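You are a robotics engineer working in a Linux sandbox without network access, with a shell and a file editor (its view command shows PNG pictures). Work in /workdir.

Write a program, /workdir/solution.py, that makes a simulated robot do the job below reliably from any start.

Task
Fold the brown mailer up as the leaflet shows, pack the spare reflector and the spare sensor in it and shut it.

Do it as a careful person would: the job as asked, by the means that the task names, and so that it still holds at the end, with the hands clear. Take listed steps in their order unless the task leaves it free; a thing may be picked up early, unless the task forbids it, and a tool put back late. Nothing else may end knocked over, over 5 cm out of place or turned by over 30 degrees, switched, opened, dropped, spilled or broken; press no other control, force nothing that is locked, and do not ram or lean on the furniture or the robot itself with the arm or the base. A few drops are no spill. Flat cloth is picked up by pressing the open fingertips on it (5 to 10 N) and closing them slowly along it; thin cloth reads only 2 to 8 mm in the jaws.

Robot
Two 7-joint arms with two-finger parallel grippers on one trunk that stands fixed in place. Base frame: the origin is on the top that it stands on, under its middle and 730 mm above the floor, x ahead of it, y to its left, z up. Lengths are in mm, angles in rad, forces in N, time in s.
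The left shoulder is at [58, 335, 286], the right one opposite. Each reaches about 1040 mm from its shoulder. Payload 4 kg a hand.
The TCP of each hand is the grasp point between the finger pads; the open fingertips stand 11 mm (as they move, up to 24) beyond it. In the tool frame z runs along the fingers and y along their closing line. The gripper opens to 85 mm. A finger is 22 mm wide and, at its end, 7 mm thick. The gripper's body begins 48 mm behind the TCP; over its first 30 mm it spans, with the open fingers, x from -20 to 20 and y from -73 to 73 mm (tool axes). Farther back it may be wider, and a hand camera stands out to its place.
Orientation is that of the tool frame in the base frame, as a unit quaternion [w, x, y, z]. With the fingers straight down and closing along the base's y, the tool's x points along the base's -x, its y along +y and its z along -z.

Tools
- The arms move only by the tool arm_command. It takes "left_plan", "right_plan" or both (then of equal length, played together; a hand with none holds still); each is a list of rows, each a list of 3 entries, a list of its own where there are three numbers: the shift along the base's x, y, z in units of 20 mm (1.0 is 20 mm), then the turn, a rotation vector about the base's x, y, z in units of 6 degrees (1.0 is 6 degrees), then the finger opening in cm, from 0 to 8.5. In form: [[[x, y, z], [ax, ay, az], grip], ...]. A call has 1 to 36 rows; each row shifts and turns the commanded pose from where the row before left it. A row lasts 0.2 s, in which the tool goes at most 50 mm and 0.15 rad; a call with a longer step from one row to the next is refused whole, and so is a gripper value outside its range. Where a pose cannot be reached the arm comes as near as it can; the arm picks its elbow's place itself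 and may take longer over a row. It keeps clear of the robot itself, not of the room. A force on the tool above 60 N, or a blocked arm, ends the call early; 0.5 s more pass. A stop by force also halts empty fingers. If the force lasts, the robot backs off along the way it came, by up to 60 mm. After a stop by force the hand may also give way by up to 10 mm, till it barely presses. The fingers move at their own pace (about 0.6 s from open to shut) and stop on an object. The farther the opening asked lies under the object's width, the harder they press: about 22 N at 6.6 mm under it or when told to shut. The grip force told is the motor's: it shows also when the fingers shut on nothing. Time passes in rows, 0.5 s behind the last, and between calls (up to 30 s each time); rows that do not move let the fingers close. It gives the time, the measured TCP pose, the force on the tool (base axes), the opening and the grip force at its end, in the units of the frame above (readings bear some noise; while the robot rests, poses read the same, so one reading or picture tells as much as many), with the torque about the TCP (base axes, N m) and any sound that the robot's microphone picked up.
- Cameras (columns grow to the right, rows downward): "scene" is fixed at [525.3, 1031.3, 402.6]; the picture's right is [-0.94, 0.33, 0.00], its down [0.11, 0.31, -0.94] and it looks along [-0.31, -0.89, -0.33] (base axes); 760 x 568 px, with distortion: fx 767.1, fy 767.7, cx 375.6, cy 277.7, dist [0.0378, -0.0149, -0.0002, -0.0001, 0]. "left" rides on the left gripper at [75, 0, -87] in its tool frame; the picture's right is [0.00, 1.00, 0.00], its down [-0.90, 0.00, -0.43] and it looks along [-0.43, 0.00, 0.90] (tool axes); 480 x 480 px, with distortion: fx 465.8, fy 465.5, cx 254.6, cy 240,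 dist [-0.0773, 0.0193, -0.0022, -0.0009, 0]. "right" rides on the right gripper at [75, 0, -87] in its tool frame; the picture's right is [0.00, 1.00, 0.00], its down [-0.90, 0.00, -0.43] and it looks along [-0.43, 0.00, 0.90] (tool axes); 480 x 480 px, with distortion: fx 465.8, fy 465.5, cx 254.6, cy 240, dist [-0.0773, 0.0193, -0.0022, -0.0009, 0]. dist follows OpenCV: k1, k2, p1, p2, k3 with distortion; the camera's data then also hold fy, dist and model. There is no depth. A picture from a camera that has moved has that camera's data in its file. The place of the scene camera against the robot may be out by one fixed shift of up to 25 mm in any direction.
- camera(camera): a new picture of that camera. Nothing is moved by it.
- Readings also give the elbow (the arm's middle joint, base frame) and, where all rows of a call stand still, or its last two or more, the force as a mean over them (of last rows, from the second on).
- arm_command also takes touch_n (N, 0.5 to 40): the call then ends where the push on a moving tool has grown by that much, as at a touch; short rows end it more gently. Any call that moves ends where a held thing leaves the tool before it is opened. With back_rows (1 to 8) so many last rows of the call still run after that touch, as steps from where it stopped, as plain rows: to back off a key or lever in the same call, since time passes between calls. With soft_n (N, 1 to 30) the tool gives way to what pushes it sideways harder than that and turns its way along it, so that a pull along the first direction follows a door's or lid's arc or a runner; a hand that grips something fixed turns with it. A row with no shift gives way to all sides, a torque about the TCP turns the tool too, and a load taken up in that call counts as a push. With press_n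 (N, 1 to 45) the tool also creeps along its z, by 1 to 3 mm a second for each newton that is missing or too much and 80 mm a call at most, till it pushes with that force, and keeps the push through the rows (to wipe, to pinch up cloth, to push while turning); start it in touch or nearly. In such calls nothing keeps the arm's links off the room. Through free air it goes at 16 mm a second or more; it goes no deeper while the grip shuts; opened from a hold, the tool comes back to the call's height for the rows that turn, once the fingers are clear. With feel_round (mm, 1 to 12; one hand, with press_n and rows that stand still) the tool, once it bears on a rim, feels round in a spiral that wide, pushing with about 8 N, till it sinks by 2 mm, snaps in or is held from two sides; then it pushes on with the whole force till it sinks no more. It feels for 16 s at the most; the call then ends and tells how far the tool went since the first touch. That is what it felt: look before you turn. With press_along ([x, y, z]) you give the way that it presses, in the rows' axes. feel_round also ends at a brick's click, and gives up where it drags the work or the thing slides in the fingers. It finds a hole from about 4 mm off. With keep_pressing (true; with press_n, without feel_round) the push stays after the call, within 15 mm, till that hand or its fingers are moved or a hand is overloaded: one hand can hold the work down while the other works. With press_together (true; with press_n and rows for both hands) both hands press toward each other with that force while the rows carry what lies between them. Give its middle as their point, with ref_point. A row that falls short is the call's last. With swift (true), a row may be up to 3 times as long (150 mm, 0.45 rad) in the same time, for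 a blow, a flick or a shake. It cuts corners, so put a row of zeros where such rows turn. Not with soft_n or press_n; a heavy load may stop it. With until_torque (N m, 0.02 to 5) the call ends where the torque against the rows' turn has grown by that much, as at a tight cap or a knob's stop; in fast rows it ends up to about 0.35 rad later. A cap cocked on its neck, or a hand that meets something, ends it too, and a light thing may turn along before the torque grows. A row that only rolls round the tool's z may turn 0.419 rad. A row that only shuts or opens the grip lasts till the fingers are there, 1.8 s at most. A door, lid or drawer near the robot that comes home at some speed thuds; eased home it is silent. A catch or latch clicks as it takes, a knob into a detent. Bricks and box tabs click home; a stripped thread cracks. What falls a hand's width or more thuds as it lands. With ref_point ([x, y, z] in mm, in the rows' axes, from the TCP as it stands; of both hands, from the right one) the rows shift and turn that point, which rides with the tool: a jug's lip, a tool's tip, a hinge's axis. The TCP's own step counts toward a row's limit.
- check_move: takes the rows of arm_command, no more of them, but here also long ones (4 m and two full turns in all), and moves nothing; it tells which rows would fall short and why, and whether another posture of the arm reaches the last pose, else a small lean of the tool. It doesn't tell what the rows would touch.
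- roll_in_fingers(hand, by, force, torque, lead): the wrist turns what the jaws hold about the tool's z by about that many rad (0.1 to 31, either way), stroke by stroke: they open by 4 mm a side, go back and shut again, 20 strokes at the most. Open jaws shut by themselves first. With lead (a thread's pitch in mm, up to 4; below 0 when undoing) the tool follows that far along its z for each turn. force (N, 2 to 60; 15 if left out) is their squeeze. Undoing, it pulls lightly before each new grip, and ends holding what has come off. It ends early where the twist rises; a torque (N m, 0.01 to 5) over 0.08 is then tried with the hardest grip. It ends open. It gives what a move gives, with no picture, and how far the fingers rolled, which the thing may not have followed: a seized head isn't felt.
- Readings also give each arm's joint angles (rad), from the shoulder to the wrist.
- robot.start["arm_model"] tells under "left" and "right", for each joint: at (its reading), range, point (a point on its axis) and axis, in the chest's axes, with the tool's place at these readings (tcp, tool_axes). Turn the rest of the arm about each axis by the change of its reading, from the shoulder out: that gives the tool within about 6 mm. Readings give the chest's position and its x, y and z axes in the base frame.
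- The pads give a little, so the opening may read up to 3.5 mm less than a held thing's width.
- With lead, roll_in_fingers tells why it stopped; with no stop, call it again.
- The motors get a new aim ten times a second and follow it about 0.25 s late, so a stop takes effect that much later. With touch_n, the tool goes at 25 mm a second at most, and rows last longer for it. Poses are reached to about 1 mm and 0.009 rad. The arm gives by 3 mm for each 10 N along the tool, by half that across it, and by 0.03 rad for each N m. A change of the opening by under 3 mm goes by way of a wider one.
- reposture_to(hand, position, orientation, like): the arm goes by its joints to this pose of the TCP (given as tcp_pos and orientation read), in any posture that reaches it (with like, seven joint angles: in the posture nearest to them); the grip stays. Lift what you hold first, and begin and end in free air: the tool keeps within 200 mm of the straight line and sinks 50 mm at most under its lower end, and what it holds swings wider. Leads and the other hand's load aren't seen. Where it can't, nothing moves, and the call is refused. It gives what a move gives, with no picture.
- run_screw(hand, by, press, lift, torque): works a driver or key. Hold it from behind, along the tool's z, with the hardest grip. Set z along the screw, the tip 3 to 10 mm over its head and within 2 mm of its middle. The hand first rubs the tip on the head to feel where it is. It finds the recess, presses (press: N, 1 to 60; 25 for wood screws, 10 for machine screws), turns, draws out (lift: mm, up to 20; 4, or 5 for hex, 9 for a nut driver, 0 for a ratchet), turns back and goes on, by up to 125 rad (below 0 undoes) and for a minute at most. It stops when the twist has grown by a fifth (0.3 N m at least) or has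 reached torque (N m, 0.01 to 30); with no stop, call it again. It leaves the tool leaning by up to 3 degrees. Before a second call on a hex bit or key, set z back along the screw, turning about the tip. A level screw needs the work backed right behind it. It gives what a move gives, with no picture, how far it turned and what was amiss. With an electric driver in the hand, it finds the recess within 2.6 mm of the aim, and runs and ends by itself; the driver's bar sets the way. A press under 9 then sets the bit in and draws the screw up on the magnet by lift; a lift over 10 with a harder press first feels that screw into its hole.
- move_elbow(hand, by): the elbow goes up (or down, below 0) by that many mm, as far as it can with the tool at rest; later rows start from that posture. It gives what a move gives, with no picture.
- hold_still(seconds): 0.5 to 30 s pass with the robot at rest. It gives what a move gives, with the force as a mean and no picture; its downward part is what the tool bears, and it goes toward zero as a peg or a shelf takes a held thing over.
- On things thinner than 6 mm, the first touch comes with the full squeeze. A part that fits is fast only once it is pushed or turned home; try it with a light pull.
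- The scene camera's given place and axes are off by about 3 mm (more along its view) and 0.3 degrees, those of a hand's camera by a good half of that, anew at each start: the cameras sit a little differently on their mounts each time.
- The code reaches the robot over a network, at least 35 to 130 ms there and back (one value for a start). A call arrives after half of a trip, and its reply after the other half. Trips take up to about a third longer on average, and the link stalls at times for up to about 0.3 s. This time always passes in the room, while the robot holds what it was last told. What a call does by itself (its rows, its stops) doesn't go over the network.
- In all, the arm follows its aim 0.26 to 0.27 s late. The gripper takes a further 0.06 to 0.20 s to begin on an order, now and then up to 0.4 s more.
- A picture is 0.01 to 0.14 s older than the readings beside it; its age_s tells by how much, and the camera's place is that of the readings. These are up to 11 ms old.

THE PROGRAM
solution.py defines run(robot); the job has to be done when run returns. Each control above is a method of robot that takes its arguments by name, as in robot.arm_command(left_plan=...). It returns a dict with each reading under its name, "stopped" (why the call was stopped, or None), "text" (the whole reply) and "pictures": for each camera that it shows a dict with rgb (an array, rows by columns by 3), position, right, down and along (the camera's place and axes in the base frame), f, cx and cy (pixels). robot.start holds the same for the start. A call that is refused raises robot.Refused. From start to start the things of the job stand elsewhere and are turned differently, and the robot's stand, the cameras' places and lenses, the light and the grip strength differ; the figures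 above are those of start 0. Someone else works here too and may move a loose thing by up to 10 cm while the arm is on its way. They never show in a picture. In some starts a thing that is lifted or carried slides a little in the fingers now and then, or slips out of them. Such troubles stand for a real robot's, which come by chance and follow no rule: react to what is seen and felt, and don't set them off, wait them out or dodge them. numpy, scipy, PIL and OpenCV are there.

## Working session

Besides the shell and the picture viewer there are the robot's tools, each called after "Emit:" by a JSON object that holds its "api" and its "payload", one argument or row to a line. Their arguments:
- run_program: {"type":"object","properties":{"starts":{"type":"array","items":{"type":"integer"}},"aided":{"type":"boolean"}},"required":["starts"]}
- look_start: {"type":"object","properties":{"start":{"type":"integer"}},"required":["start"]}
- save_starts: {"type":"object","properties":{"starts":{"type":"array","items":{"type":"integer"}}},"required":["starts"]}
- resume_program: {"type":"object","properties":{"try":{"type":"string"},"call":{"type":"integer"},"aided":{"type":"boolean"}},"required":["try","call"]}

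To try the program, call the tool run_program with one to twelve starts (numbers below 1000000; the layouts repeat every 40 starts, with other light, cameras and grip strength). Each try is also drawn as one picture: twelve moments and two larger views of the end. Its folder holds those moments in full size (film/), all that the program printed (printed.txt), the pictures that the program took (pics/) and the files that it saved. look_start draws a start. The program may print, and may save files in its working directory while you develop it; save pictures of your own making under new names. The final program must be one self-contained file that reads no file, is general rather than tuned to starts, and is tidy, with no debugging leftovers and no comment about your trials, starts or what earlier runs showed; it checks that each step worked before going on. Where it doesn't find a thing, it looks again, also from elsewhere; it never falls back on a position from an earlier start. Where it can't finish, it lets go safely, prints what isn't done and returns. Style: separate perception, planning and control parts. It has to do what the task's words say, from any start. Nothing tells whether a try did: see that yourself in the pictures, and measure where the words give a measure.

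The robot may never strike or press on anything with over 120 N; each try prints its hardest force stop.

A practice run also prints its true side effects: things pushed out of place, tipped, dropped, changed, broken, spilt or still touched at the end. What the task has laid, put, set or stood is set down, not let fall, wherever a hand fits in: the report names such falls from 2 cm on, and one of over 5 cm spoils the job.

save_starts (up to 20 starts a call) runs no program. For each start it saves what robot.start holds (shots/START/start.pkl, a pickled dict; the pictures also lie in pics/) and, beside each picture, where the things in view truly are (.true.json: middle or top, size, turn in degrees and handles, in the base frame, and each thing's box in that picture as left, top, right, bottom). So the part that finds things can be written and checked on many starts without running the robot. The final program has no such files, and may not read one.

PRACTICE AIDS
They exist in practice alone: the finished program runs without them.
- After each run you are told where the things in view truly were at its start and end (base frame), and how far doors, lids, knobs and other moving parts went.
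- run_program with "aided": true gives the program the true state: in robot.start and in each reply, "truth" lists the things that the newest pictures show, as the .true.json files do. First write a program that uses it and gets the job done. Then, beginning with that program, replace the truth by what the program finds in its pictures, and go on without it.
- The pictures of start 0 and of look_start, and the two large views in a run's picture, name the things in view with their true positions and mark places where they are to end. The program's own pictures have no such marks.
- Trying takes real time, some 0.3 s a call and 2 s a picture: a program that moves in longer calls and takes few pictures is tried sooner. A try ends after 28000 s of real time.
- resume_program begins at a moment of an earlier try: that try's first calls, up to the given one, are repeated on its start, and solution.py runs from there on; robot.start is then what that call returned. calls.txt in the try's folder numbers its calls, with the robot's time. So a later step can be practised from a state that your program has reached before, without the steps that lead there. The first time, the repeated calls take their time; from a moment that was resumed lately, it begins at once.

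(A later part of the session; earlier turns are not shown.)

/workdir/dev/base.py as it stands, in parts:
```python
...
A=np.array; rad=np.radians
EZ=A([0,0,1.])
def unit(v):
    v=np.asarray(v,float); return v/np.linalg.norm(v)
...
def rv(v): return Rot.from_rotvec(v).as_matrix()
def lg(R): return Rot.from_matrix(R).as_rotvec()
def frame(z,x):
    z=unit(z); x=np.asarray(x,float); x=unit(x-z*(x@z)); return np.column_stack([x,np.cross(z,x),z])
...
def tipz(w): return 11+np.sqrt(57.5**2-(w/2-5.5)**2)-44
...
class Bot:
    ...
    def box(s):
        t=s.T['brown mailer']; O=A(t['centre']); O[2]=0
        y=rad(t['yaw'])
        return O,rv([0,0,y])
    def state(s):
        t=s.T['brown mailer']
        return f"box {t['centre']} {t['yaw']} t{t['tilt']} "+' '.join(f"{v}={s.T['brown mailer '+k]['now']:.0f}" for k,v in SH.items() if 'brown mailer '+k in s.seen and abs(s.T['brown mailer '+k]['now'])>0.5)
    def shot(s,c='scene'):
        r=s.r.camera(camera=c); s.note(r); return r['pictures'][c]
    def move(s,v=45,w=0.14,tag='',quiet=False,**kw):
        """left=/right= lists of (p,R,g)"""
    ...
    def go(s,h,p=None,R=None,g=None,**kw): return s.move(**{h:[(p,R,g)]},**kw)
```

View /workdir/pics/a.png

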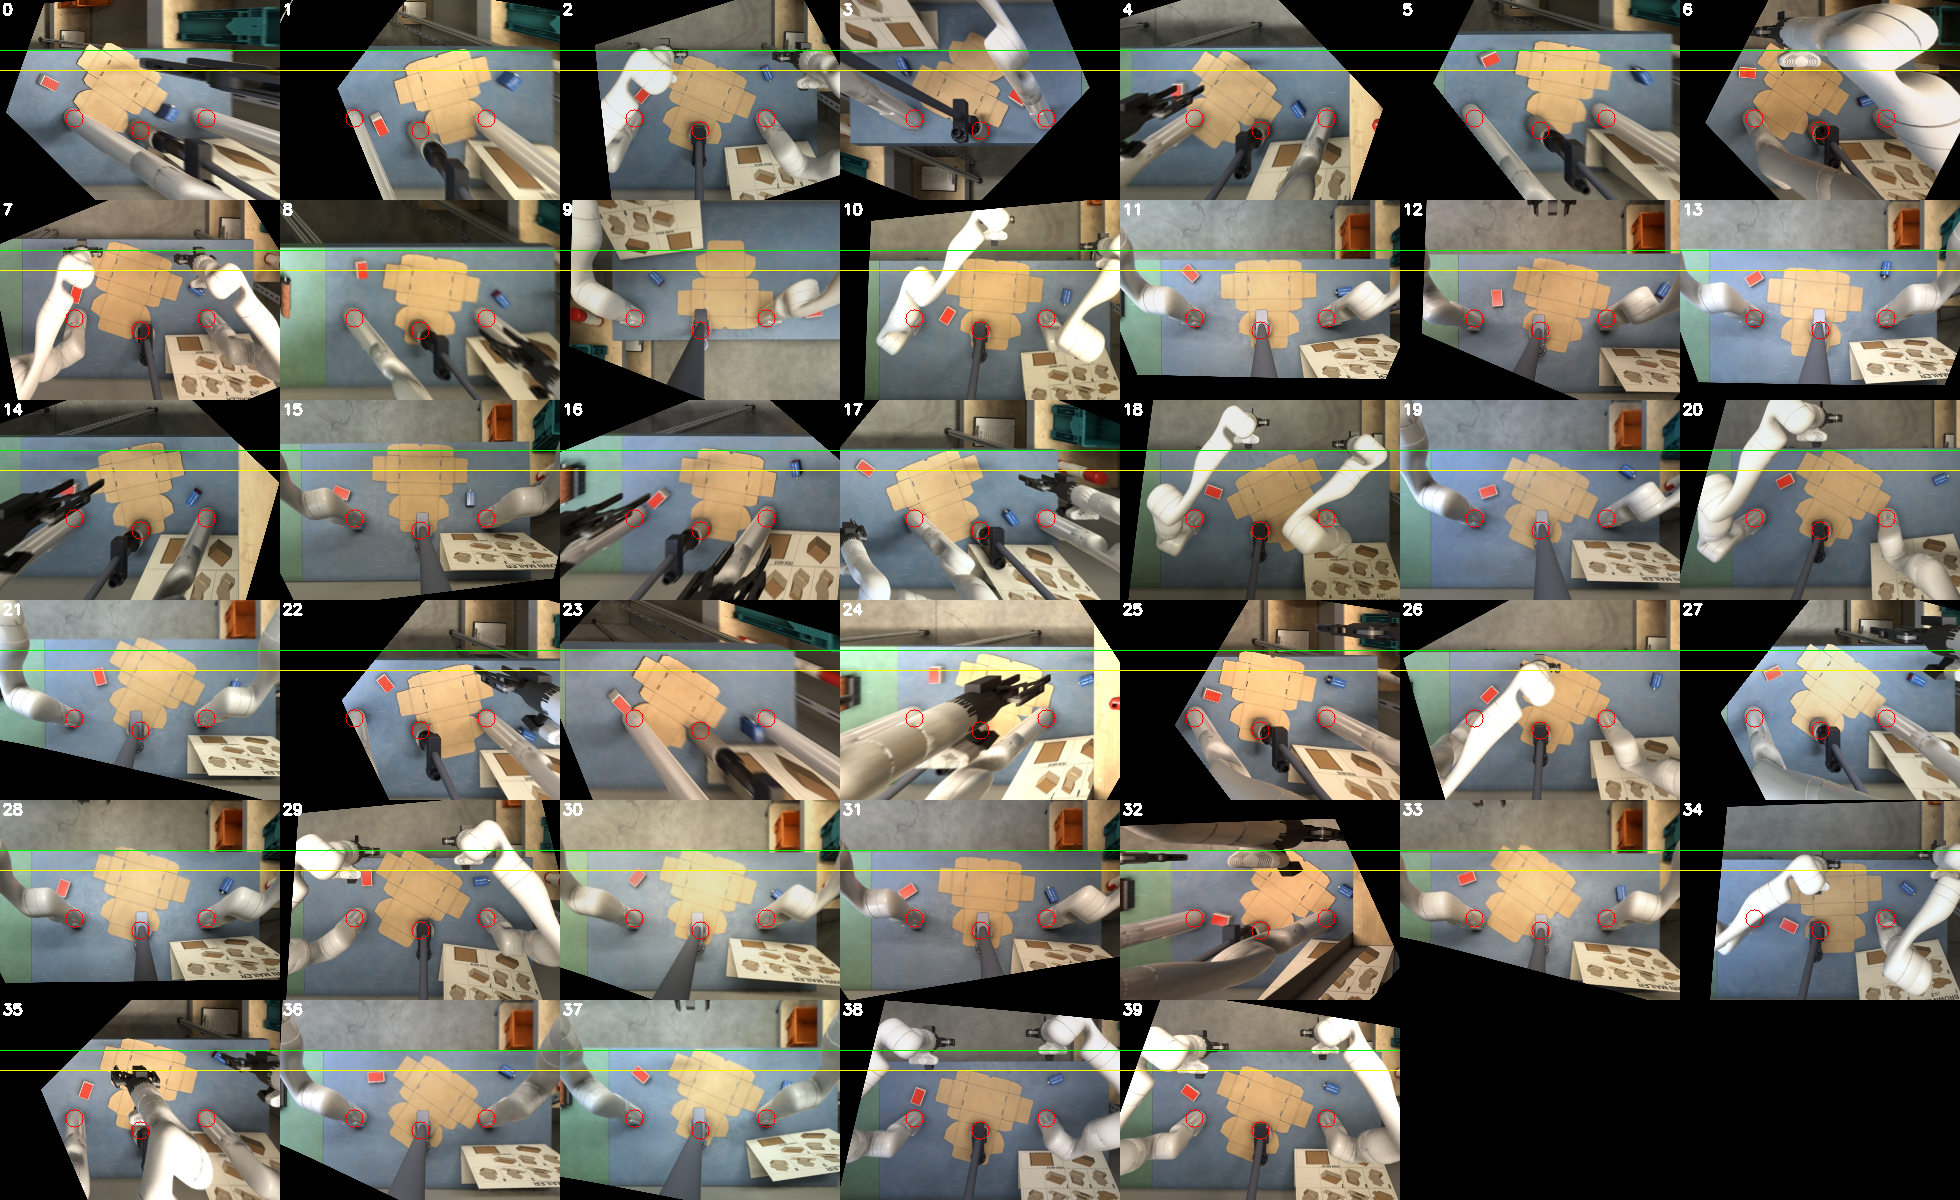

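```bash
cd /workdir; cat > dev/p3.py <<'E'
def run(robot):
    b=Bot(robot); b.g['right']=0; b.shot(); O,M=b.box(); U,V=M[:,0],M[:,1]
    P=lambda u,v,z: O+M@[u,v,z]
    def tip(R,w,yy): return R@[0,yy,tipz(w)]
    Rl=frame(-EZ,-V)
    Rr=frame(-EZ,U); tr=tip(Rr,85,0)
    b.go('right',P(-25,-160,120),quiet=True)
    b.go('right',P(-205,0,100),Rr,85,quiet=True)
    b.go('right',P(-205,0,10)-tr,quiet=True)
    b.go('right',P(-205,0,-4)-tr,v=3)
    b.go('left',b.c['left'][0]+EZ*100,quiet=True)
    b.go('left',P(40,-150,120),Rl,0,quiet=True)
    t=tip(Rl,0,0)+V*8; u=40
    b.go('left',P(u,-120,35)-t,v=20,quiet=True)
    def wp(aa,r=48): return P(u,-66.5-r*np.cos(rad(aa))-1.5*np.sin(rad(aa)),3+r*np.sin(rad(aa)))-t
    for aa in (70,90,110,130,150,160,170,175,180):
        b.go('left',wp(aa),v=10,tag=str(aa),quiet=aa<130)
    b.shot()
    b.move(left=[(wp(aa),None,None) for aa in (150,120,90,70,60)],v=10)
E
cat dev/base.py dev/p3.py > solution.py
```

```text
(no output)
```

Emit:
{"api": "resume_program", "payload": {
  "try": "010_start14",
  "call": 39,
  "aided": true
}}

```text
start 14: the program ran to its end; ended at 86 s after 19 calls; force stops 0; side effects: mailer left inner is still touched; picture: runs/012_start14/film.png
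truly, at the start (base frame, mm): brown mailer middle [279.0, 33.0, 2.0], turned 102.0 degrees; spare reflector middle [207.0, 354.0, 9.0], turned 82.0 degrees; brown mailer inside top [275.0, 32.0, 3.0], turned 102.0 degrees; spare sensor middle [159.0, -261.0, 11.0], turned 146.0 degrees; brown mailer left front ear middle [401.0, -79.0, 2.0], turned to -0.0 degrees (shut 90.0, open 0.0); brown mailer right front ear middle [346.0, 185.0, 2.0], turned to -0.0 degrees (shut 90.0, open 0.0); brown mailer left wall top middle [315.0, -138.0, 2.0], turned to 0.0 degrees (shut 90.0, open 0.0); brown mailer left outer wall middle [307.0, -104.0, 2.0], turned to 0.0 degrees (shut 90.0, open 0.0); brown mailer left inner wall middle [321.0, -172.0, 2.0], turned to 0.0 degrees (shut 90.0, open 0.0); brown mailer front wall middle [375.0, 53.0, 2.0], turned to 0.0 degrees (shut 90.0, open 0.0); brown mailer right outer wall middle [251.0, 170.0, 2.0], turned to 0.0 degrees (shut 90.0, open 0.0); brown mailer right wall top middle [244.0, 204.0, 2.0], turned to 0.0 degrees (shut 90.0, open 0.0); brown mailer right inner wall middle [237.0, 238.0, 2.0], turned to 0.0 degrees (shut 90.0, open 0.0); brown mailer left back ear middle [212.0, -118.0, 2.0], turned to 0.0 degrees (shut 90.0, open 0.0); brown mailer right back ear middle [157.0, 146.0, 2.0], turned to 0.0 degrees (shut 90.0, open 0.0); brown mailer back wall middle [183.0, 13.0, 2.0], turned to -0.0 degrees (shut 90.0, open 0.0)
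truly, at the end (base frame, mm): brown mailer middle [271.0, 31.0, 2.0], turned 103.0 degrees; brown mailer inside top [267.0, 30.0, 3.0], turned 103.0 degrees; spare sensor middle [159.0, -261.0, 11.0], turned 146.0 degrees; brown mailer left inner wall middle [318.0, -173.0, 2.0], turned to 0.2 degrees (shut 90.0, open 0.0); brown mailer left wall top middle [310.0, -140.0, 2.0], turned to -0.2 degrees (shut 90.0, open 0.0); brown mailer front wall middle [337.0, 46.0, 33.0], turned to 86.3 degrees (shut 90.0, open 0.0); brown mailer left outer wall middle [302.0, -106.0, 2.0], turned to -0.0 degrees (shut 90.0, open 0.0); brown mailer right front ear middle [321.0, 177.0, 31.0], turned to -26.7 degrees (shut 90.0, open 0.0); brown mailer left front ear middle [380.0, -79.0, 31.0], turned to -26.7 degrees (shut 90.0, open 0.0); brown mailer right outer wall middle [239.0, 167.0, 2.0], turned to 0.0 degrees (shut 90.0, open 0.0); brown mailer right wall top middle [231.0, 201.0, 2.0], turned to 0.1 degrees (shut 90.0, open 0.0); brown mailer right inner wall middle [224.0, 235.0, 2.0], turned to 0.1 degrees (shut 90.0, open 0.0); brown mailer left lid wing middle [107.0, -131.0, 2.0], turned to 0.0 degrees (shut 90.0, open 0.0); brown mailer back wall middle [175.0, 9.0, 2.0], turned to 0.0 degrees (shut 90.0, open 0.0); brown mailer right back ear middle [146.0, 140.0, 2.0], turned to 0.1 degrees (shut 90.0, open 0.0); brown mailer lid middle [81.0, -13.0, 2.0], turned to -0.0 degrees (shut 90.0, open 0.0)
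truly, parts that move: brown mailer left front ear turns from 90 (shut) to 0 (open) degrees: -0 at the start, -44.4 to -0 on the way, -26.7 at the end; brown mailer right front ear turns from 90 (shut) to 0 (open) degrees: -0 at the start, -44.4 to -0 on the way, -26.7 at the end; brown mailer left wall top turns from 90 (shut) to 0 (open) degrees: 0 at the start, -0.4 to 0 on the way, -0.2 at the end; brown mailer left outer wall turns from 90 (shut) to 0 (open) degrees: 0 at the start, -0.1 to 0 on the way, -0 at the end; brown mailer left inner wall turns from 90 (shut) to 0 (open) degrees: 0 at the start, 0 to 0.4 on the way, 0.2 at the end; brown mailer front wall turns from 90 (shut) to 0 (open) degrees: 0 at the start, 0 to 156.1 on the way, 86.3 at the end; brown mailer right outer wall turns from 90 (shut) to 0 (open) degrees: 0 at the start, 0 to 0 on the way, 0 at the end; brown mailer right wall top turns from 90 (shut) to 0 (open) degrees: 0 at the start, 0 to 0.1 on the way, 0.1 at the end
 r p[ 318.3 -168.3   13.4] e[1.2 0.9 6.4] 0.2 F[-0.8 -0.9 15.9] g85.8/0.4 | box [278.0, 32.0, 2.0] 101.0 t0 F=62 
130 l p[315.4  80.6  57.5] e[ 1.1  0.8 -6.5] 0.5 F[4.2 0.3 2.9] g0.0/18.8 | box [275.0, 32.0, 2.0] 102.0 t0 F=133 
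150 l p[307.   78.4  52.8] e[3.6 0.7 1.6] 0.8 F[ 6.8  4.7 19.5] g0.0/19.4 | box [271.0, 31.0, 2.0] 103.0 t0 F=140 lfe=-5 rfe=-5 
160 l p[305.6  78.1  50.3] e[5.9 1.1 6.6] 0.8 F[ 7.1  8.4 34.4] g0.0/18.9 | box [271.0, 31.0, 2.0] 103.0 t0 F=144 lfe=-12 rfe=-12 
170 l p[303.9  77.6  48.5] e[ 6.5  1.1 12.9] 1.0 F[ 7.6 11.  46.5] g0.0/18.9 | box [271.0, 31.0, 2.0] 103.0 t0 F=147 lfe=-21 rfe=-21 
175 l p[302.6  77.3  45.6] e[ 5.9  0.9 14.2] 1.1 F[ 5.2  9.9 52.7] g0.0/19.4 | box [271.0, 31.0, 2.0] 103.0 t0 F=152 lfe=-29 rfe=-29 
180 l p[301.   76.9  43. ] e[ 4.6  0.6 15.8] 1.1 F[ 4.  10.3 55.5] g0.0/19.0 | box [271.0, 31.0, 2.0] 103.0 t0 F=156 lfe=-42 rfe=-42 
 l p[366.4  90.5  60.7] e[-1.9  0.2 -8.1] 0.5 F[-0.3 -0.2  0.3] g0.0/23.7 | box [271.0, 31.0, 2.0] 103.0 t0 F=86 lfe=-27 rfe=-27
```

```bash
cd /workdir
cat > dev/model.py <<'E'
import numpy as np, cv2, pickle
from base import *
def mir(pts): return [(-a,b) for a,b in pts][::-1]
# panels in the flat blank frame: name:(parent,pivot,axis,outline)
PAN={'base':(None,None,None,[(-108,-66.5),(108,-66.5),(108,66.5),(-108,66.5)]),
 'F':('base',(0,-66.5),(-1,0),[(-105.5,-129.5),(105.5,-129.5),(105.5,-66.5),(-105.5,-66.5)]),
 'B':('base',(0,66.5),(1,0),[(-105.5,66.5),(105.5,66.5),(105.5,129.5),(-105.5,129.5)]),
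 'Lid':('B',(0,129.5),(1,0),[(-97.5,129.5),(97.5,129.5),(97.5,259.5),(-97.5,259.5)]),
 'T':('Lid',(0,259.5),(1,0),[(-92.5,259.5),(92.5,259.5),(92.5,298),(87,310),(75,315.5),(-75,315.5),(-87,310),(-92.5,298)])}
for s,n in ((1,'r'),(-1,'l')):
    m=lambda p:[(s*a,b) for a,b in p][::s]
    ear=[(104.5,69.5),(163,69.5),(167,73.5),(167,111.5),(142,125),(104.5,127.5)]
    PAN[n+'be']=('B',(s*104.5,0),(0,-s),m(ear))
    PAN[n+'fe']=('F',(s*104.5,0),(0,-s),m([(a,-b) for a,b in ear][::-1]))
    PAN[n+'O']=('base',(s*108,0),(0,-s),m([(108,-66.5),(114,-68),(171,-68),(171,68),(114,68),(108,66.5)]))
    PAN[n+'T']=(n+'O',(s*171,0),(0,-s),m([(171,-64),(178,-64),(178,64),(171,64)]))
    PAN[n+'I']=(n+'T',(s*178,0),(0,-s),m([(178,-64),(239,-61),(239,61),(178,64)]))
    PAN[n+'W']=('Lid',(s*96.5,0),(0,-s),m([(96.5,131),(104,132.5),(116,138.5),(126,148.5),(138,165.5),(151,186),(151,233),(96.5,252.5)]))
def panels(ang):
    T={}
    for n,(par,pv,ax,o) in PAN.items():
        if par is None: T[n]=(np.eye(3),np.zeros(3)); continue
        Rp,tp=T[par]; R=rv(A([*ax,0])*rad(ang.get(n,0))); c=A([*pv,1.5])
        T[n]=(Rp@R,tp+Rp@(c-R@c))
    return T
def boxpts(lo,hi,st):
    g=[np.linspace(a,b,max(2,int((b-a)/st)+1)) for a,b in zip(lo,hi)]
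    P=np.stack(np.meshgrid(*g,indexing='ij'),-1).reshape(-1,3)
    return P[((P==lo)|(P==hi)).any(1)]
_hc={}
def hand(w):
    w=round(w)
    if w in _hc: return _hc[w]
    t=tipz(w); parts={'pad':[],'fing':[],'link':[]}
    for s in(1,-1):
        S=A([1,s,1])
        parts['pad'].append(boxpts(A([-11,w/2,t-37.5]),A([11,w/2+7,t]),2.5)*S)
        parts['fing'].append(boxpts(A([-8,w/2+7,t-42]),A([8,w/2+13,t-6.5]),2.5)*S)
        a=w/85
        for (y0,z0,y1,z1,r,hx) in ((w/2+7,t-44,13,-81,6,19.5),(w/2+25,t-50,56+12*np.sqrt(a),-64-21*a,6,13),(w/2+7,t-44,w/2+25,t-50,5,8),(56+12*np.sqrt(a),-64-21*a,30,-87,7,10)):
            for k in np.linspace(0,1,14):
                h=hx if (hx<15 or k>0.3) else 13.5
                for an in np.arange(0,6.28,0.8):
                    for x in np.linspace(-h,h,7): parts['link'].append(A([[x,s*(y0+k*(y1-y0)+r*np.cos(an)),z0+k*(z1-z0)+r*np.sin(an)]]))
    parts={k:np.vstack(v) for k,v in parts.items()}
    an=np.arange(0,6.28,0.2)
    cyl=lambda r,z0,z1:np.vstack([np.stack([r*np.cos(an),r*np.sin(an),z+0*an],-1) for z in np.arange(z0,z1,-6.)])
    parts['body']=np.vstack([boxpts(A([-15,-22,-100.]),A([15,22,-48.]),5),boxpts(A([-20,-42,-100.]),A([20,42,-75.]),5),cyl(38,-100,-240),cyl(46,-240,-350),boxpts(A([-56,-16,-118.]),A([-30,16,-82.]),5)])
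    parts['cam']=np.vstack([boxpts(A([66,-15,-114.]),A([98,15,-81.]),5),boxpts(A([38,-5,-124.]),A([70,5,-106.]),5),boxpts(A([37,-50,-168.]),A([80,50,-137.]),6)])
    _hc[w]=parts; return parts
def polydist(o,Q):
    o=A(o,float); d=np.full(len(Q),1e9); ins=np.ones(len(Q),bool)
    for a,b in zip(o,np.roll(o,-1,0)):
        e=b-a; t=np.clip((Q-a)@e/(e@e),0,1); d=np.minimum(d,np.linalg.norm(Q-a-t[:,None]*e,axis=1))
        ins&=(e[0]*(Q[:,1]-a[1])-e[1]*(Q[:,0]-a[0]))>=0
    return np.where(ins,0,d)
def clear(p,R,w,ang,lim=6,skip=()):
    """p,R in box frame -> list of near (part,panel,dist)"""
    out=[]; T=panels(ang)
    for k,H in hand(w).items():
        W=H@R.T+p
        if W[:,2].min()<lim and (k,'table') not in skip: out.append((k,'table',round(W[:,2].min(),1)))
        for n,(Rp,tp) in T.items():
            if (k,n) in skip: continue
            L=(W-tp)@Rp; m=abs(L[:,2]-1.5)<lim+1.5
            if not m.any(): continue
            L=L[m]; d=np.hypot(polydist(PAN[n][3],L[:,:2]),L[:,2]-1.5).min()-1.5
            if d<lim: out.append((k,n,round(d,1)))
    return [(a,b,float(c)) for a,b,c in out]
from scipy.spatial import cKDTree
def handhand(a,b):
    f=lambda p,R,w:np.vstack(list(hand(w).values()))[::3]@R.T+p
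    return cKDTree(f(*a)).query(f(*b))[0].min()
AM=pickle.load(open('/workdir/shots/0/start.pkl','rb'))['arm_model']
CH=A([0,0,285.9])
def fk(h,q):
    m=AM[h]; R=np.eye(3); t=np.zeros(3); ax=[]; pt=[]
    for a,c,d in zip(A(m['axis']),A(m['point']),A(q)-m['at']):
        ax.append(R@a); pt.append(R@c+t+CH); Q=rv(unit(a)*d); t=t+R@(c-Q@c); R=R@Q
    return R@m['tcp']+t+CH,R@A(m['tool_axes']),A(ax),A(pt)
def ik(h,p,R,q,it=40):
    q=A(q,float); lo,hi=A(AM[h]['range']).T
    for i in range(it):
        p0,R0,ax,pt=fk(h,q); e=np.r_[(p-p0)/300,lg(R@R0.T)]
        if np.linalg.norm(e)<1e-4: break
        J=np.vstack([np.cross(ax,p0-pt).T/300,ax.T]); W=np.ones(7)
        for k in range(2):
            dq=W*((J*W).T@np.linalg.solve((J*W)@(J*W).T+1e-4*np.eye(6),e*min(1,0.3/np.linalg.norm(e))))
            W[((q+dq>hi)&(dq>0))|((q+dq<lo)&(dq<0))]=1e-3
        q=np.clip(q+dq,lo,hi)
    return q,np.linalg.norm(e)*300
def wrist(h,p,R): return np.linalg.norm(p-309.5*R[:,2]-[60,330 if h=='left' else -330,286])
def draw(ang,hands,views=((1,-1,.8),(0,-1,.05),(1,0,.05),(0,-.01,1)),s=1.1,c=(0,20,100),size=480):
    ims=[]; T=panels(ang)
    for d in views:
        d=unit(d); r=unit(np.cross(EZ,d)); u=np.cross(d,r); im=np.full((size,size,3),255,np.uint8)
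        pr=lambda P:np.stack([size/2+s*(P-c)@r,size/2-s*(P-c)@u],-1).astype(np.int32)
        L=[(n,np.c_[A(PAN[n][3]),np.full(len(PAN[n][3]),1.5)]@R.T+t) for n,(R,t) in T.items()]
        for n,P in sorted(L,key=lambda x:x[1].mean(0)@d): cv2.fillPoly(im,[pr(P)],(150,200,230))
        for n,P in L: cv2.polylines(im,[pr(P)],True,(0,60,120))
        for (p,R,w),col in zip(hands,((200,0,0),(0,130,0),(0,0,200),(150,0,150))*3):
            q=pr(np.vstack(list(hand(w).values()))@R.T+p); q=q[((q>=0)&(q<size)).all(1)]; im[q[:,1],q[:,0]]=col
        ims.append(im)
    return np.hstack(ims)
E
cd dev; python3 -c "
from model import *
for s in (0,1):
  st=pickle.load(open(f'/workdir/shots/{s}/start.pkl','rb'))
  for h in ('left','right'):
    p,R,_,pt=fk(h,st[h+'_joint angles']); print(p,st[h+'_tcp_pos'],R.round(2).tolist(),pt[3])
"
cat > p3.py <<'E'
def low(R,w,d):
    P=A([[x,y,tipz(w)] for x in(-10.3,10.3) for y in(-w/2-6.5,w/2+6.5)])@R.T
    return (P@d).max()
def run(robot):
    b=Bot(robot); b.g['left']=0; b.shot(); O,M=b.box(); U,V=M[:,0],M[:,1]
    b.c['right']=(b.c['right'][0]-EZ*6.4,b.c['right'][1])
    P=lambda u,v,z: O+M@[u,v,z]
    R=rv(U*rad(25))@frame(-EZ,-V); print(R[:,2])
    dz=low(R,0,-EZ); t=R[:,2]*24.2; t[2]=0
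    F=lambda u,v,z:P(u+7,v,z+dz)-t
    b.go('left',b.c['left'][0]+[30,0,90],quiet=True)
    b.go('left',F(180,100,100),R,quiet=True)
    b.go('left',F(174,100,10),quiet=True)
    b.go('left',F(174,100,-0.5),v=3)
    b.go('left',F(161,100,-0.5),v=3)
    for u,z in ((161,6),(160,12),(157,20),(149,30),(138,40)):
        b.go('left',F(u,100,z),v=4)
    for aa in (70,90,110,130,150,160,165):
        b.go('left',F(104.5+50*np.cos(rad(aa))+1.5*np.sin(rad(aa)),100,3+50*np.sin(rad(aa))),v=10,quiet=aa<130)
    b.go('left',F(110,100,60),v=10,quiet=True)
    b.go('left',F(140,100,80),v=10)
    b.shot()
E
cd ..; cat dev/base.py dev/p3.py > solution.py
```

```text
[460.7 594.  271.6] [460.7, 594.8, 271.5] [[-1.0, 0.0, -0.0], [0.0, 1.0, -0.0], [0.0, -0.0, -1.0]] [234.1 392.8 663.9]
[374.9  35.4 281.7] [374.5, 34.9, 281.1] [[-1.0, 0.0, 0.0], [0.0, 1.0, 0.0], [-0.0, 0.0, -1.0]] [ 177.3 -197.7  667.8]
[541.2 -39.8 310.1] [541.9, -39.4, 310.2] [[-1.0, 0.0, -0.0], [0.0, 1.0, 0.0], [0.0, 0.0, -1.0]] [307.9 167.4 584.6]
[ 459.5 -553.4  298.4] [459.7, -553.3, 298.1] [[-1.0, 0.0, 0.0], [0.0, 1.0, -0.0], [-0.0, -0.0, -1.0]] [ 222.  -357.9  673.3]
```

Emit:
{"api": "resume_program", "payload": {
  "try": "012_start14",
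  "call": 58,
  "aided": true
}}

```text
start 14: the program ran to its end; ended at 110 s after 21 calls; force stops 0; side effects: mailer left inner is still touched; picture: runs/013_start14/film.png
truly, at the start (base frame, mm): brown mailer middle [279.0, 33.0, 2.0], turned 102.0 degrees; spare reflector middle [207.0, 354.0, 9.0], turned 82.0 degrees; brown mailer inside top [275.0, 32.0, 3.0], turned 102.0 degrees; spare sensor middle [159.0, -261.0, 11.0], turned 146.0 degrees; brown mailer left front ear middle [401.0, -79.0, 2.0], turned to -0.0 degrees (shut 90.0, open 0.0); brown mailer right front ear middle [346.0, 185.0, 2.0], turned to -0.0 degrees (shut 90.0, open 0.0); brown mailer left wall top middle [315.0, -138.0, 2.0], turned to 0.0 degrees (shut 90.0, open 0.0); brown mailer left outer wall middle [307.0, -104.0, 2.0], turned to 0.0 degrees (shut 90.0, open 0.0); brown mailer left inner wall middle [321.0, -172.0, 2.0], turned to 0.0 degrees (shut 90.0, open 0.0); brown mailer front wall middle [375.0, 53.0, 2.0], turned to 0.0 degrees (shut 90.0, open 0.0); brown mailer right outer wall middle [251.0, 170.0, 2.0], turned to 0.0 degrees (shut 90.0, open 0.0); brown mailer right wall top middle [244.0, 204.0, 2.0], turned to 0.0 degrees (shut 90.0, open 0.0); brown mailer right inner wall middle [237.0, 238.0, 2.0], turned to 0.0 degrees (shut 90.0, open 0.0); brown mailer left back ear middle [212.0, -118.0, 2.0], turned to 0.0 degrees (shut 90.0, open 0.0); brown mailer right back ear middle [157.0, 146.0, 2.0], turned to 0.0 degrees (shut 90.0, open 0.0); brown mailer back wall middle [183.0, 13.0, 2.0], turned to -0.0 degrees (shut 90.0, open 0.0)
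truly, at the end (base frame, mm): brown mailer middle [272.0, 31.0, 2.0], turned 103.0 degrees; spare reflector middle [207.0, 354.0, 9.0], turned 82.0 degrees; brown mailer inside top [268.0, 30.0, 3.0], turned 103.0 degrees; spare sensor middle [159.0, -261.0, 11.0], turned 146.0 degrees; brown mailer left inner wall middle [318.0, -173.0, 2.0], turned to 0.5 degrees (shut 90.0, open 0.0); brown mailer left wall top middle [311.0, -140.0, 2.0], turned to -0.4 degrees (shut 90.0, open 0.0); brown mailer left outer wall middle [303.0, -106.0, 2.0], turned to -0.0 degrees (shut 90.0, open 0.0); brown mailer right back ear middle [154.0, 115.0, 31.0], turned to 84.1 degrees (shut 90.0, open 0.0); brown mailer left front ear middle [383.0, -78.0, 31.0], turned to -31.8 degrees (shut 90.0, open 0.0); brown mailer right outer wall middle [242.0, 167.0, 2.0], turned to 0.1 degrees (shut 90.0, open 0.0); brown mailer right wall top middle [234.0, 201.0, 2.0], turned to 0.1 degrees (shut 90.0, open 0.0); brown mailer right inner wall middle [227.0, 235.0, 2.0], turned to 0.0 degrees (shut 90.0, open 0.0); brown mailer back wall middle [177.0, 9.0, 2.0], turned to -0.0 degrees (shut 90.0, open 0.0); brown mailer right front ear middle [326.0, 176.0, 31.0], turned to -31.8 degrees (shut 90.0, open 0.0); brown mailer lid middle [83.0, -12.0, 2.0], turned to 0.0 degrees (shut 90.0, open 0.0); brown mailer left lid wing middle [108.0, -130.0, 2.0], turned to 0.0 degrees (shut 90.0, open 0.0)
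truly, parts that move: brown mailer left front ear turns from 90 (shut) to 0 (open) degrees: -0 at the start, -49.9 to -0 on the way, -31.8 at the end; brown mailer right front ear turns from 90 (shut) to 0 (open) degrees: -0 at the start, -49.9 to -0 on the way, -31.8 at the end; brown mailer left wall top turns from 90 (shut) to 0 (open) degrees: 0 at the start, -0.4 to 0 on the way, -0.4 at the end; brown mailer left outer wall turns from 90 (shut) to 0 (open) degrees: 0 at the start, -0.1 to 0 on the way, -0 at the end; brown mailer left inner wall turns from 90 (shut) to 0 (open) degrees: 0 at the start, 0 to 0.5 on the way, 0.5 at the end; brown mailer front wall turns from 90 (shut) to 0 (open) degrees: 0 at the start, 0 to 158 on the way, 87 at the end; brown mailer right outer wall turns from 90 (shut) to 0 (open) degrees: 0 at the start, 0 to 0.2 on the way, 0.1 at the end; brown mailer right wall top turns from 90 (shut) to 0 (open) degrees: 0 at the start, 0 to 0.1 on the way, 0.1 at the end
[-0.4 -0.1 -0.9]
 l p[147.7 189.5  26.6] e[ 0.1 -0.9  0.8] 0.2 F[-0.6  1.   0.8] g0.0/23.5 | box [273.0, 32.0, 2.0] 102.0 t0 F=87 lfe=-32 rfe=-32 
 l p[148.3 180.   26.4] e[-2.   2.3  0.6] 0.7 F[-1.9  6.6  0.1] g0.0/23.4 | box [273.0, 31.0, 2.0] 103.0 t0 F=87 lfe=-32 rfe=-32 
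 l p[148.4 179.9  32. ] e[-1.9  2.2 -0.3] 0.7 F[-1.3  7.2  0. ] g0.0/23.2 | box [273.0, 31.0, 2.0] 103.0 t0 F=87 lfe=-32 rfe=-32 rbe=5 
 l p[148.6 178.5  38.8] e[-1.9  1.8  0.5] 0.5 F[-1.5  3.3 -0.3] g0.0/23.0 | box [273.0, 31.0, 2.0] 103.0 t0 F=87 lfe=-32 rfe=-32 rbe=12 
 l p[149.7 175.9  46.7] e[-1.4  2.1  0.4] 0.7 F[-0.5  6.4  1.4] g0.0/23.2 | box [273.0, 31.0, 2.0] 102.0 t0 F=87 lfe=-32 rfe=-32 rbe=20 
 l p[150.4 169.3  58.3] e[-2.4  3.4  2. ] 0.8 F[-3.6  7.5  3.6] g0.0/23.1 | box [272.0, 31.0, 2.0] 103.0 t0 F=87 lfe=-32 rfe=-32 rbe=32 
 l p[152.3 159.   70.3] e[-2.7  3.8  4. ] 0.9 F[-2.3 11.4 10.8] g0.0/23.8 | box [272.0, 31.0, 2.0] 103.0 t0 F=87 lfe=-32 rfe=-32 rbe=46 
 l p[168.6  92.   68.5] e[ 0.1 -0.1  0.9] 0.2 F[1.1 0.7 1. ] g0.0/23.6 | box [272.0, 31.0, 2.0] 103.0 t0 F=87 lfe=-32 rfe=-32 rbe=126 
 l p[171.7  80.9  55.4] e[0.8 0.1 1.1] 0.3 F[0.5 1.4 0.4] g0.0/23.5 | box [272.0, 31.0, 2.0] 103.0 t0 F=87 lfe=-32 rfe=-32 rbe=146 
 l p[172.5  76.6  47.3] e[ 0.8 -0.3  0.9] 0.2 F[0.5 0.6 0.3] g0.0/23.1 | box [272.0, 31.0, 2.0] 103.0 t0 F=87 lfe=-32 rfe=-32 rbe=157 
 l p[172.8  75.6  43.4] e[0.8 0.1 1.1] 0.2 F[-0.2 -0.5  1.7] g0.0/23.4 | box [272.0, 31.0, 2.0] 103.0 t0 F=87 lfe=-32 rfe=-32 rbe=162 
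 l p[156.1 156.7 107.1] e[ 1.5 -0.4  0.8] 0.2 F[-0.1 -0.6 -0.4] g0.0/23.3 | box [272.0, 31.0, 2.0] 103.0 t0 F=87 lfe=-32 rfe=-32 rbe=84
```

```bash
cd /workdir; cat > dev/p3.py <<'E'
def run(robot):
    b=Bot(robot); b.g['left']=0; b.shot(); O,M=b.box(); U,V=M[:,0],M[:,1]
    P=lambda u,v,z: O+M@[u,v,z]
    R=rv(U*rad(25))@frame(-EZ,-V); t=R[:,2]*12
    def G(a,d=42,h=30):
        a=rad(a); return P(106,66.5+h*np.cos(a)-d*np.sin(a),1.5+h*np.sin(a)+d*np.cos(a))-t
    b.go('left',G(0)-R[:,2]*55,R,35,quiet=True)
    b.go('left',G(0),v=15)
    b.go('left',g=0)
    for a in (10,20,30,45,60,75,90):
        b.go('left',G(a),v=6,tag=str(a))
        if a in (30,60,90): b.shot(); print(b.state())
    b.shot('left')
E
cat dev/base.py dev/p3.py > solution.py
```

```text
(no output)
```

Emit:
{"api": "resume_program", "payload": {
  "try": "013_start14",
  "call": 79,
  "aided": true
}}

```text
start 14: the program ran to its end; ended at 122 s after 15 calls; force stops 0; side effects: mailer right back ear is still touched; mailer left inner is still touched; picture: runs/014_start14/film.png
truly, at the start (base frame, mm): brown mailer middle [279.0, 33.0, 2.0], turned 102.0 degrees; spare reflector middle [207.0, 354.0, 9.0], turned 82.0 degrees; brown mailer inside top [275.0, 32.0, 3.0], turned 102.0 degrees; spare sensor middle [159.0, -261.0, 11.0], turned 146.0 degrees; brown mailer left front ear middle [401.0, -79.0, 2.0], turned to -0.0 degrees (shut 90.0, open 0.0); brown mailer right front ear middle [346.0, 185.0, 2.0], turned to -0.0 degrees (shut 90.0, open 0.0); brown mailer left wall top middle [315.0, -138.0, 2.0], turned to 0.0 degrees (shut 90.0, open 0.0); brown mailer left outer wall middle [307.0, -104.0, 2.0], turned to 0.0 degrees (shut 90.0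, open 0.0); brown mailer left inner wall middle [321.0, -172.0, 2.0], turned to 0.0 degrees (shut 90.0, open 0.0); brown mailer front wall middle [375.0, 53.0, 2.0], turned to 0.0 degrees (shut 90.0, open 0.0); brown mailer right outer wall middle [251.0, 170.0, 2.0], turned to 0.0 degrees (shut 90.0, open 0.0); brown mailer right wall top middle [244.0, 204.0, 2.0], turned to 0.0 degrees (shut 90.0, open 0.0); brown mailer right inner wall middle [237.0, 238.0, 2.0], turned to 0.0 degrees (shut 90.0, open 0.0); brown mailer left back ear middle [212.0, -118.0, 2.0], turned to 0.0 degrees (shut 90.0, open 0.0); brown mailer right back ear middle [157.0, 146.0, 2.0], turned to 0.0 degrees (shut 90.0, open 0.0); brown mailer back wall middle [183.0, 13.0, 2.0], turned to -0.0 degrees (shut 90.0, open 0.0)
truly, at the end (base frame, mm): brown mailer middle [316.0, 32.0, 2.0], turned 93.0 degrees; spare reflector middle [207.0, 354.0, 9.0], turned 82.0 degrees; brown mailer inside top [312.0, 32.0, 3.0], turned 93.0 degrees; spare sensor middle [159.0, -261.0, 11.0], turned 146.0 degrees; brown mailer left inner wall middle [327.0, -177.0, 2.0], turned to 0.4 degrees (shut 90.0, open 0.0); brown mailer right back ear middle [213.0, 133.0, 31.0], turned to 88.2 degrees (shut 90.0, open 0.0); brown mailer left wall top middle [325.0, -142.0, 2.0], turned to -0.3 degrees (shut 90.0, open 0.0); brown mailer left outer wall middle [323.0, -107.0, 2.0], turned to -0.0 degrees (shut 90.0, open 0.0); brown mailer right outer wall middle [308.0, 172.0, 2.0], turned to 0.1 degrees (shut 90.0, open 0.0); brown mailer left front ear middle [406.0, -93.0, 31.0], turned to -31.8 degrees (shut 90.0, open 0.0); brown mailer right lid wing middle [113.0, 142.0, 2.0], turned to 0.2 degrees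 (shut 90.0, open 0.0); brown mailer back wall middle [218.0, 27.0, 2.0], turned to 0.0 degrees (shut 90.0, open 0.0); brown mailer right wall top middle [306.0, 207.0, 2.0], turned to 0.1 degrees (shut 90.0, open 0.0); brown mailer right inner wall middle [304.0, 241.0, 2.0], turned to 0.0 degrees (shut 90.0, open 0.0); brown mailer lid middle [121.0, 22.0, 2.0], turned to 0.0 degrees (shut 90.0, open 0.0); brown mailer right front ear middle [392.0, 167.0, 31.0], turned to -31.8 degrees (shut 90.0, open 0.0)
truly, parts that move: brown mailer left front ear turns from 90 (shut) to 0 (open) degrees: -0 at the start, -31.8 to -0 on the way, -31.8 at the end; brown mailer right front ear turns from 90 (shut) to 0 (open) degrees: -0 at the start, -31.8 to -0 on the way, -31.8 at the end; brown mailer left wall top turns from 90 (shut) to 0 (open) degrees: 0 at the start, -0.4 to 0.4 on the way, -0.3 at the end; brown mailer left outer wall turns from 90 (shut) to 0 (open) degrees: 0 at the start, 0 to 1.4 on the way, -0 at the end; brown mailer left inner wall turns from 90 (shut) to 0 (open) degrees: 0 at the start, 0 to 0.5 on the way, 0.4 at the end; brown mailer front wall turns from 90 (shut) to 0 (open) degrees: 0 at the start, 0 to 87 on the way, 86.9 at the end; brown mailer right outer wall turns from 90 (shut) to 0 (open) degrees: 0 at the start, 0 to 0.2 on the way, 0.1 at the end; brown mailer right wall top turns from 90 (shut) to 0 (open) degrees: 0 at the start, 0 to 0.1 on the way, 0.1 at the end
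 l p[158.5 114.5  53.5] e[-0.6  0.8 -0.9] 0.1 F[ 0.3 -1.1  0.3] g34.6/0.0 | box [272.0, 31.0, 2.0] 103.0 t0 F=87 lfe=-32 rfe=-32 rbe=84 
 l p[158.9 113.4  53.6] e[-0.2 -0.3 -0.8] 0.3 F[ 1.6 -2.4  0. ] g3.0/23.8 | box [273.0, 31.0, 2.0] 103.0 t0 F=87 lfe=-32 rfe=-32 rbe=90 
10 l p[163.7 116.   58.5] e[-2.9  0.5 -0.4] 0.8 F[-3.1  0.1 -0.9] g3.0/24.0 | box [276.0, 32.0, 4.0] 102.0 t1 F=87 lfe=-32 rfe=-32 rbe=89 lO=1 
20 l p[172.  119.2  61.8] e[-2.8  1.8 -0.3] 1.4 F[-3.4  0.6 -0.3] g3.6/24.0 | box [282.0, 33.0, 6.0] 100.0 t2 F=87 B=1 lfe=-32 rfe=-32 rbe=89 lO=1 
30 l p[178.7 121.6  63.4] e[-4.7  2.3 -0.3] 1.7 F[-5.3  2.7 -0.1] g3.6/24.1 | box [287.0, 34.0, 7.0] 99.0 t2 F=87 B=1 lfe=-32 rfe=-32 rbe=88 lO=1 
box [287.0, 34.0, 7.0] 99.0 t2 B=1 lfe=-32 rfe=-32 rbe=88 lO=1
45 l p[191.3 126.   61.8] e[-5.3  3.6 -1.5] 2.1 F[-5.8  5.  -0.2] g4.2/25.3 | box [296.0, 34.0, 6.0] 98.0 t2 B=1 lfe=-32 rfe=-32 rbe=88 lO=1 
60 l p[203.9 130.1  57.9] e[-5.2  4.8 -1.5] 2.4 F[-6.5  6.2  0. ] g5.6/26.5 | box [305.0, 34.0, 3.0] 95.0 t1 B=2 lfe=-32 rfe=-32 rbe=89 lO=1 
box [305.0, 34.0, 3.0] 95.0 t1 B=2 lfe=-32 rfe=-32 rbe=89 lO=1
75 l p[212.1 132.4  54.5] e[-8.2  4.6  2.3] 2.4 F[-10.7   4.7  10.4] g6.2/27.1 | box [311.0, 33.0, 2.0] 94.0 t0 B=2 lfe=-32 rfe=-32 rbe=89 
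90 l p[218.4 133.9  51.6] e[-10.8   4.    9.2] 2.8 F[-14.    5.8  28.9] g6.3/28.3 | box [316.0, 32.0, 2.0] 93.0 t0 lfe=-32 rfe=-32 rbe=88 
box [316.0, 32.0, 2.0] 93.0 t0 lfe=-32 rfe=-32 rbe=88
```

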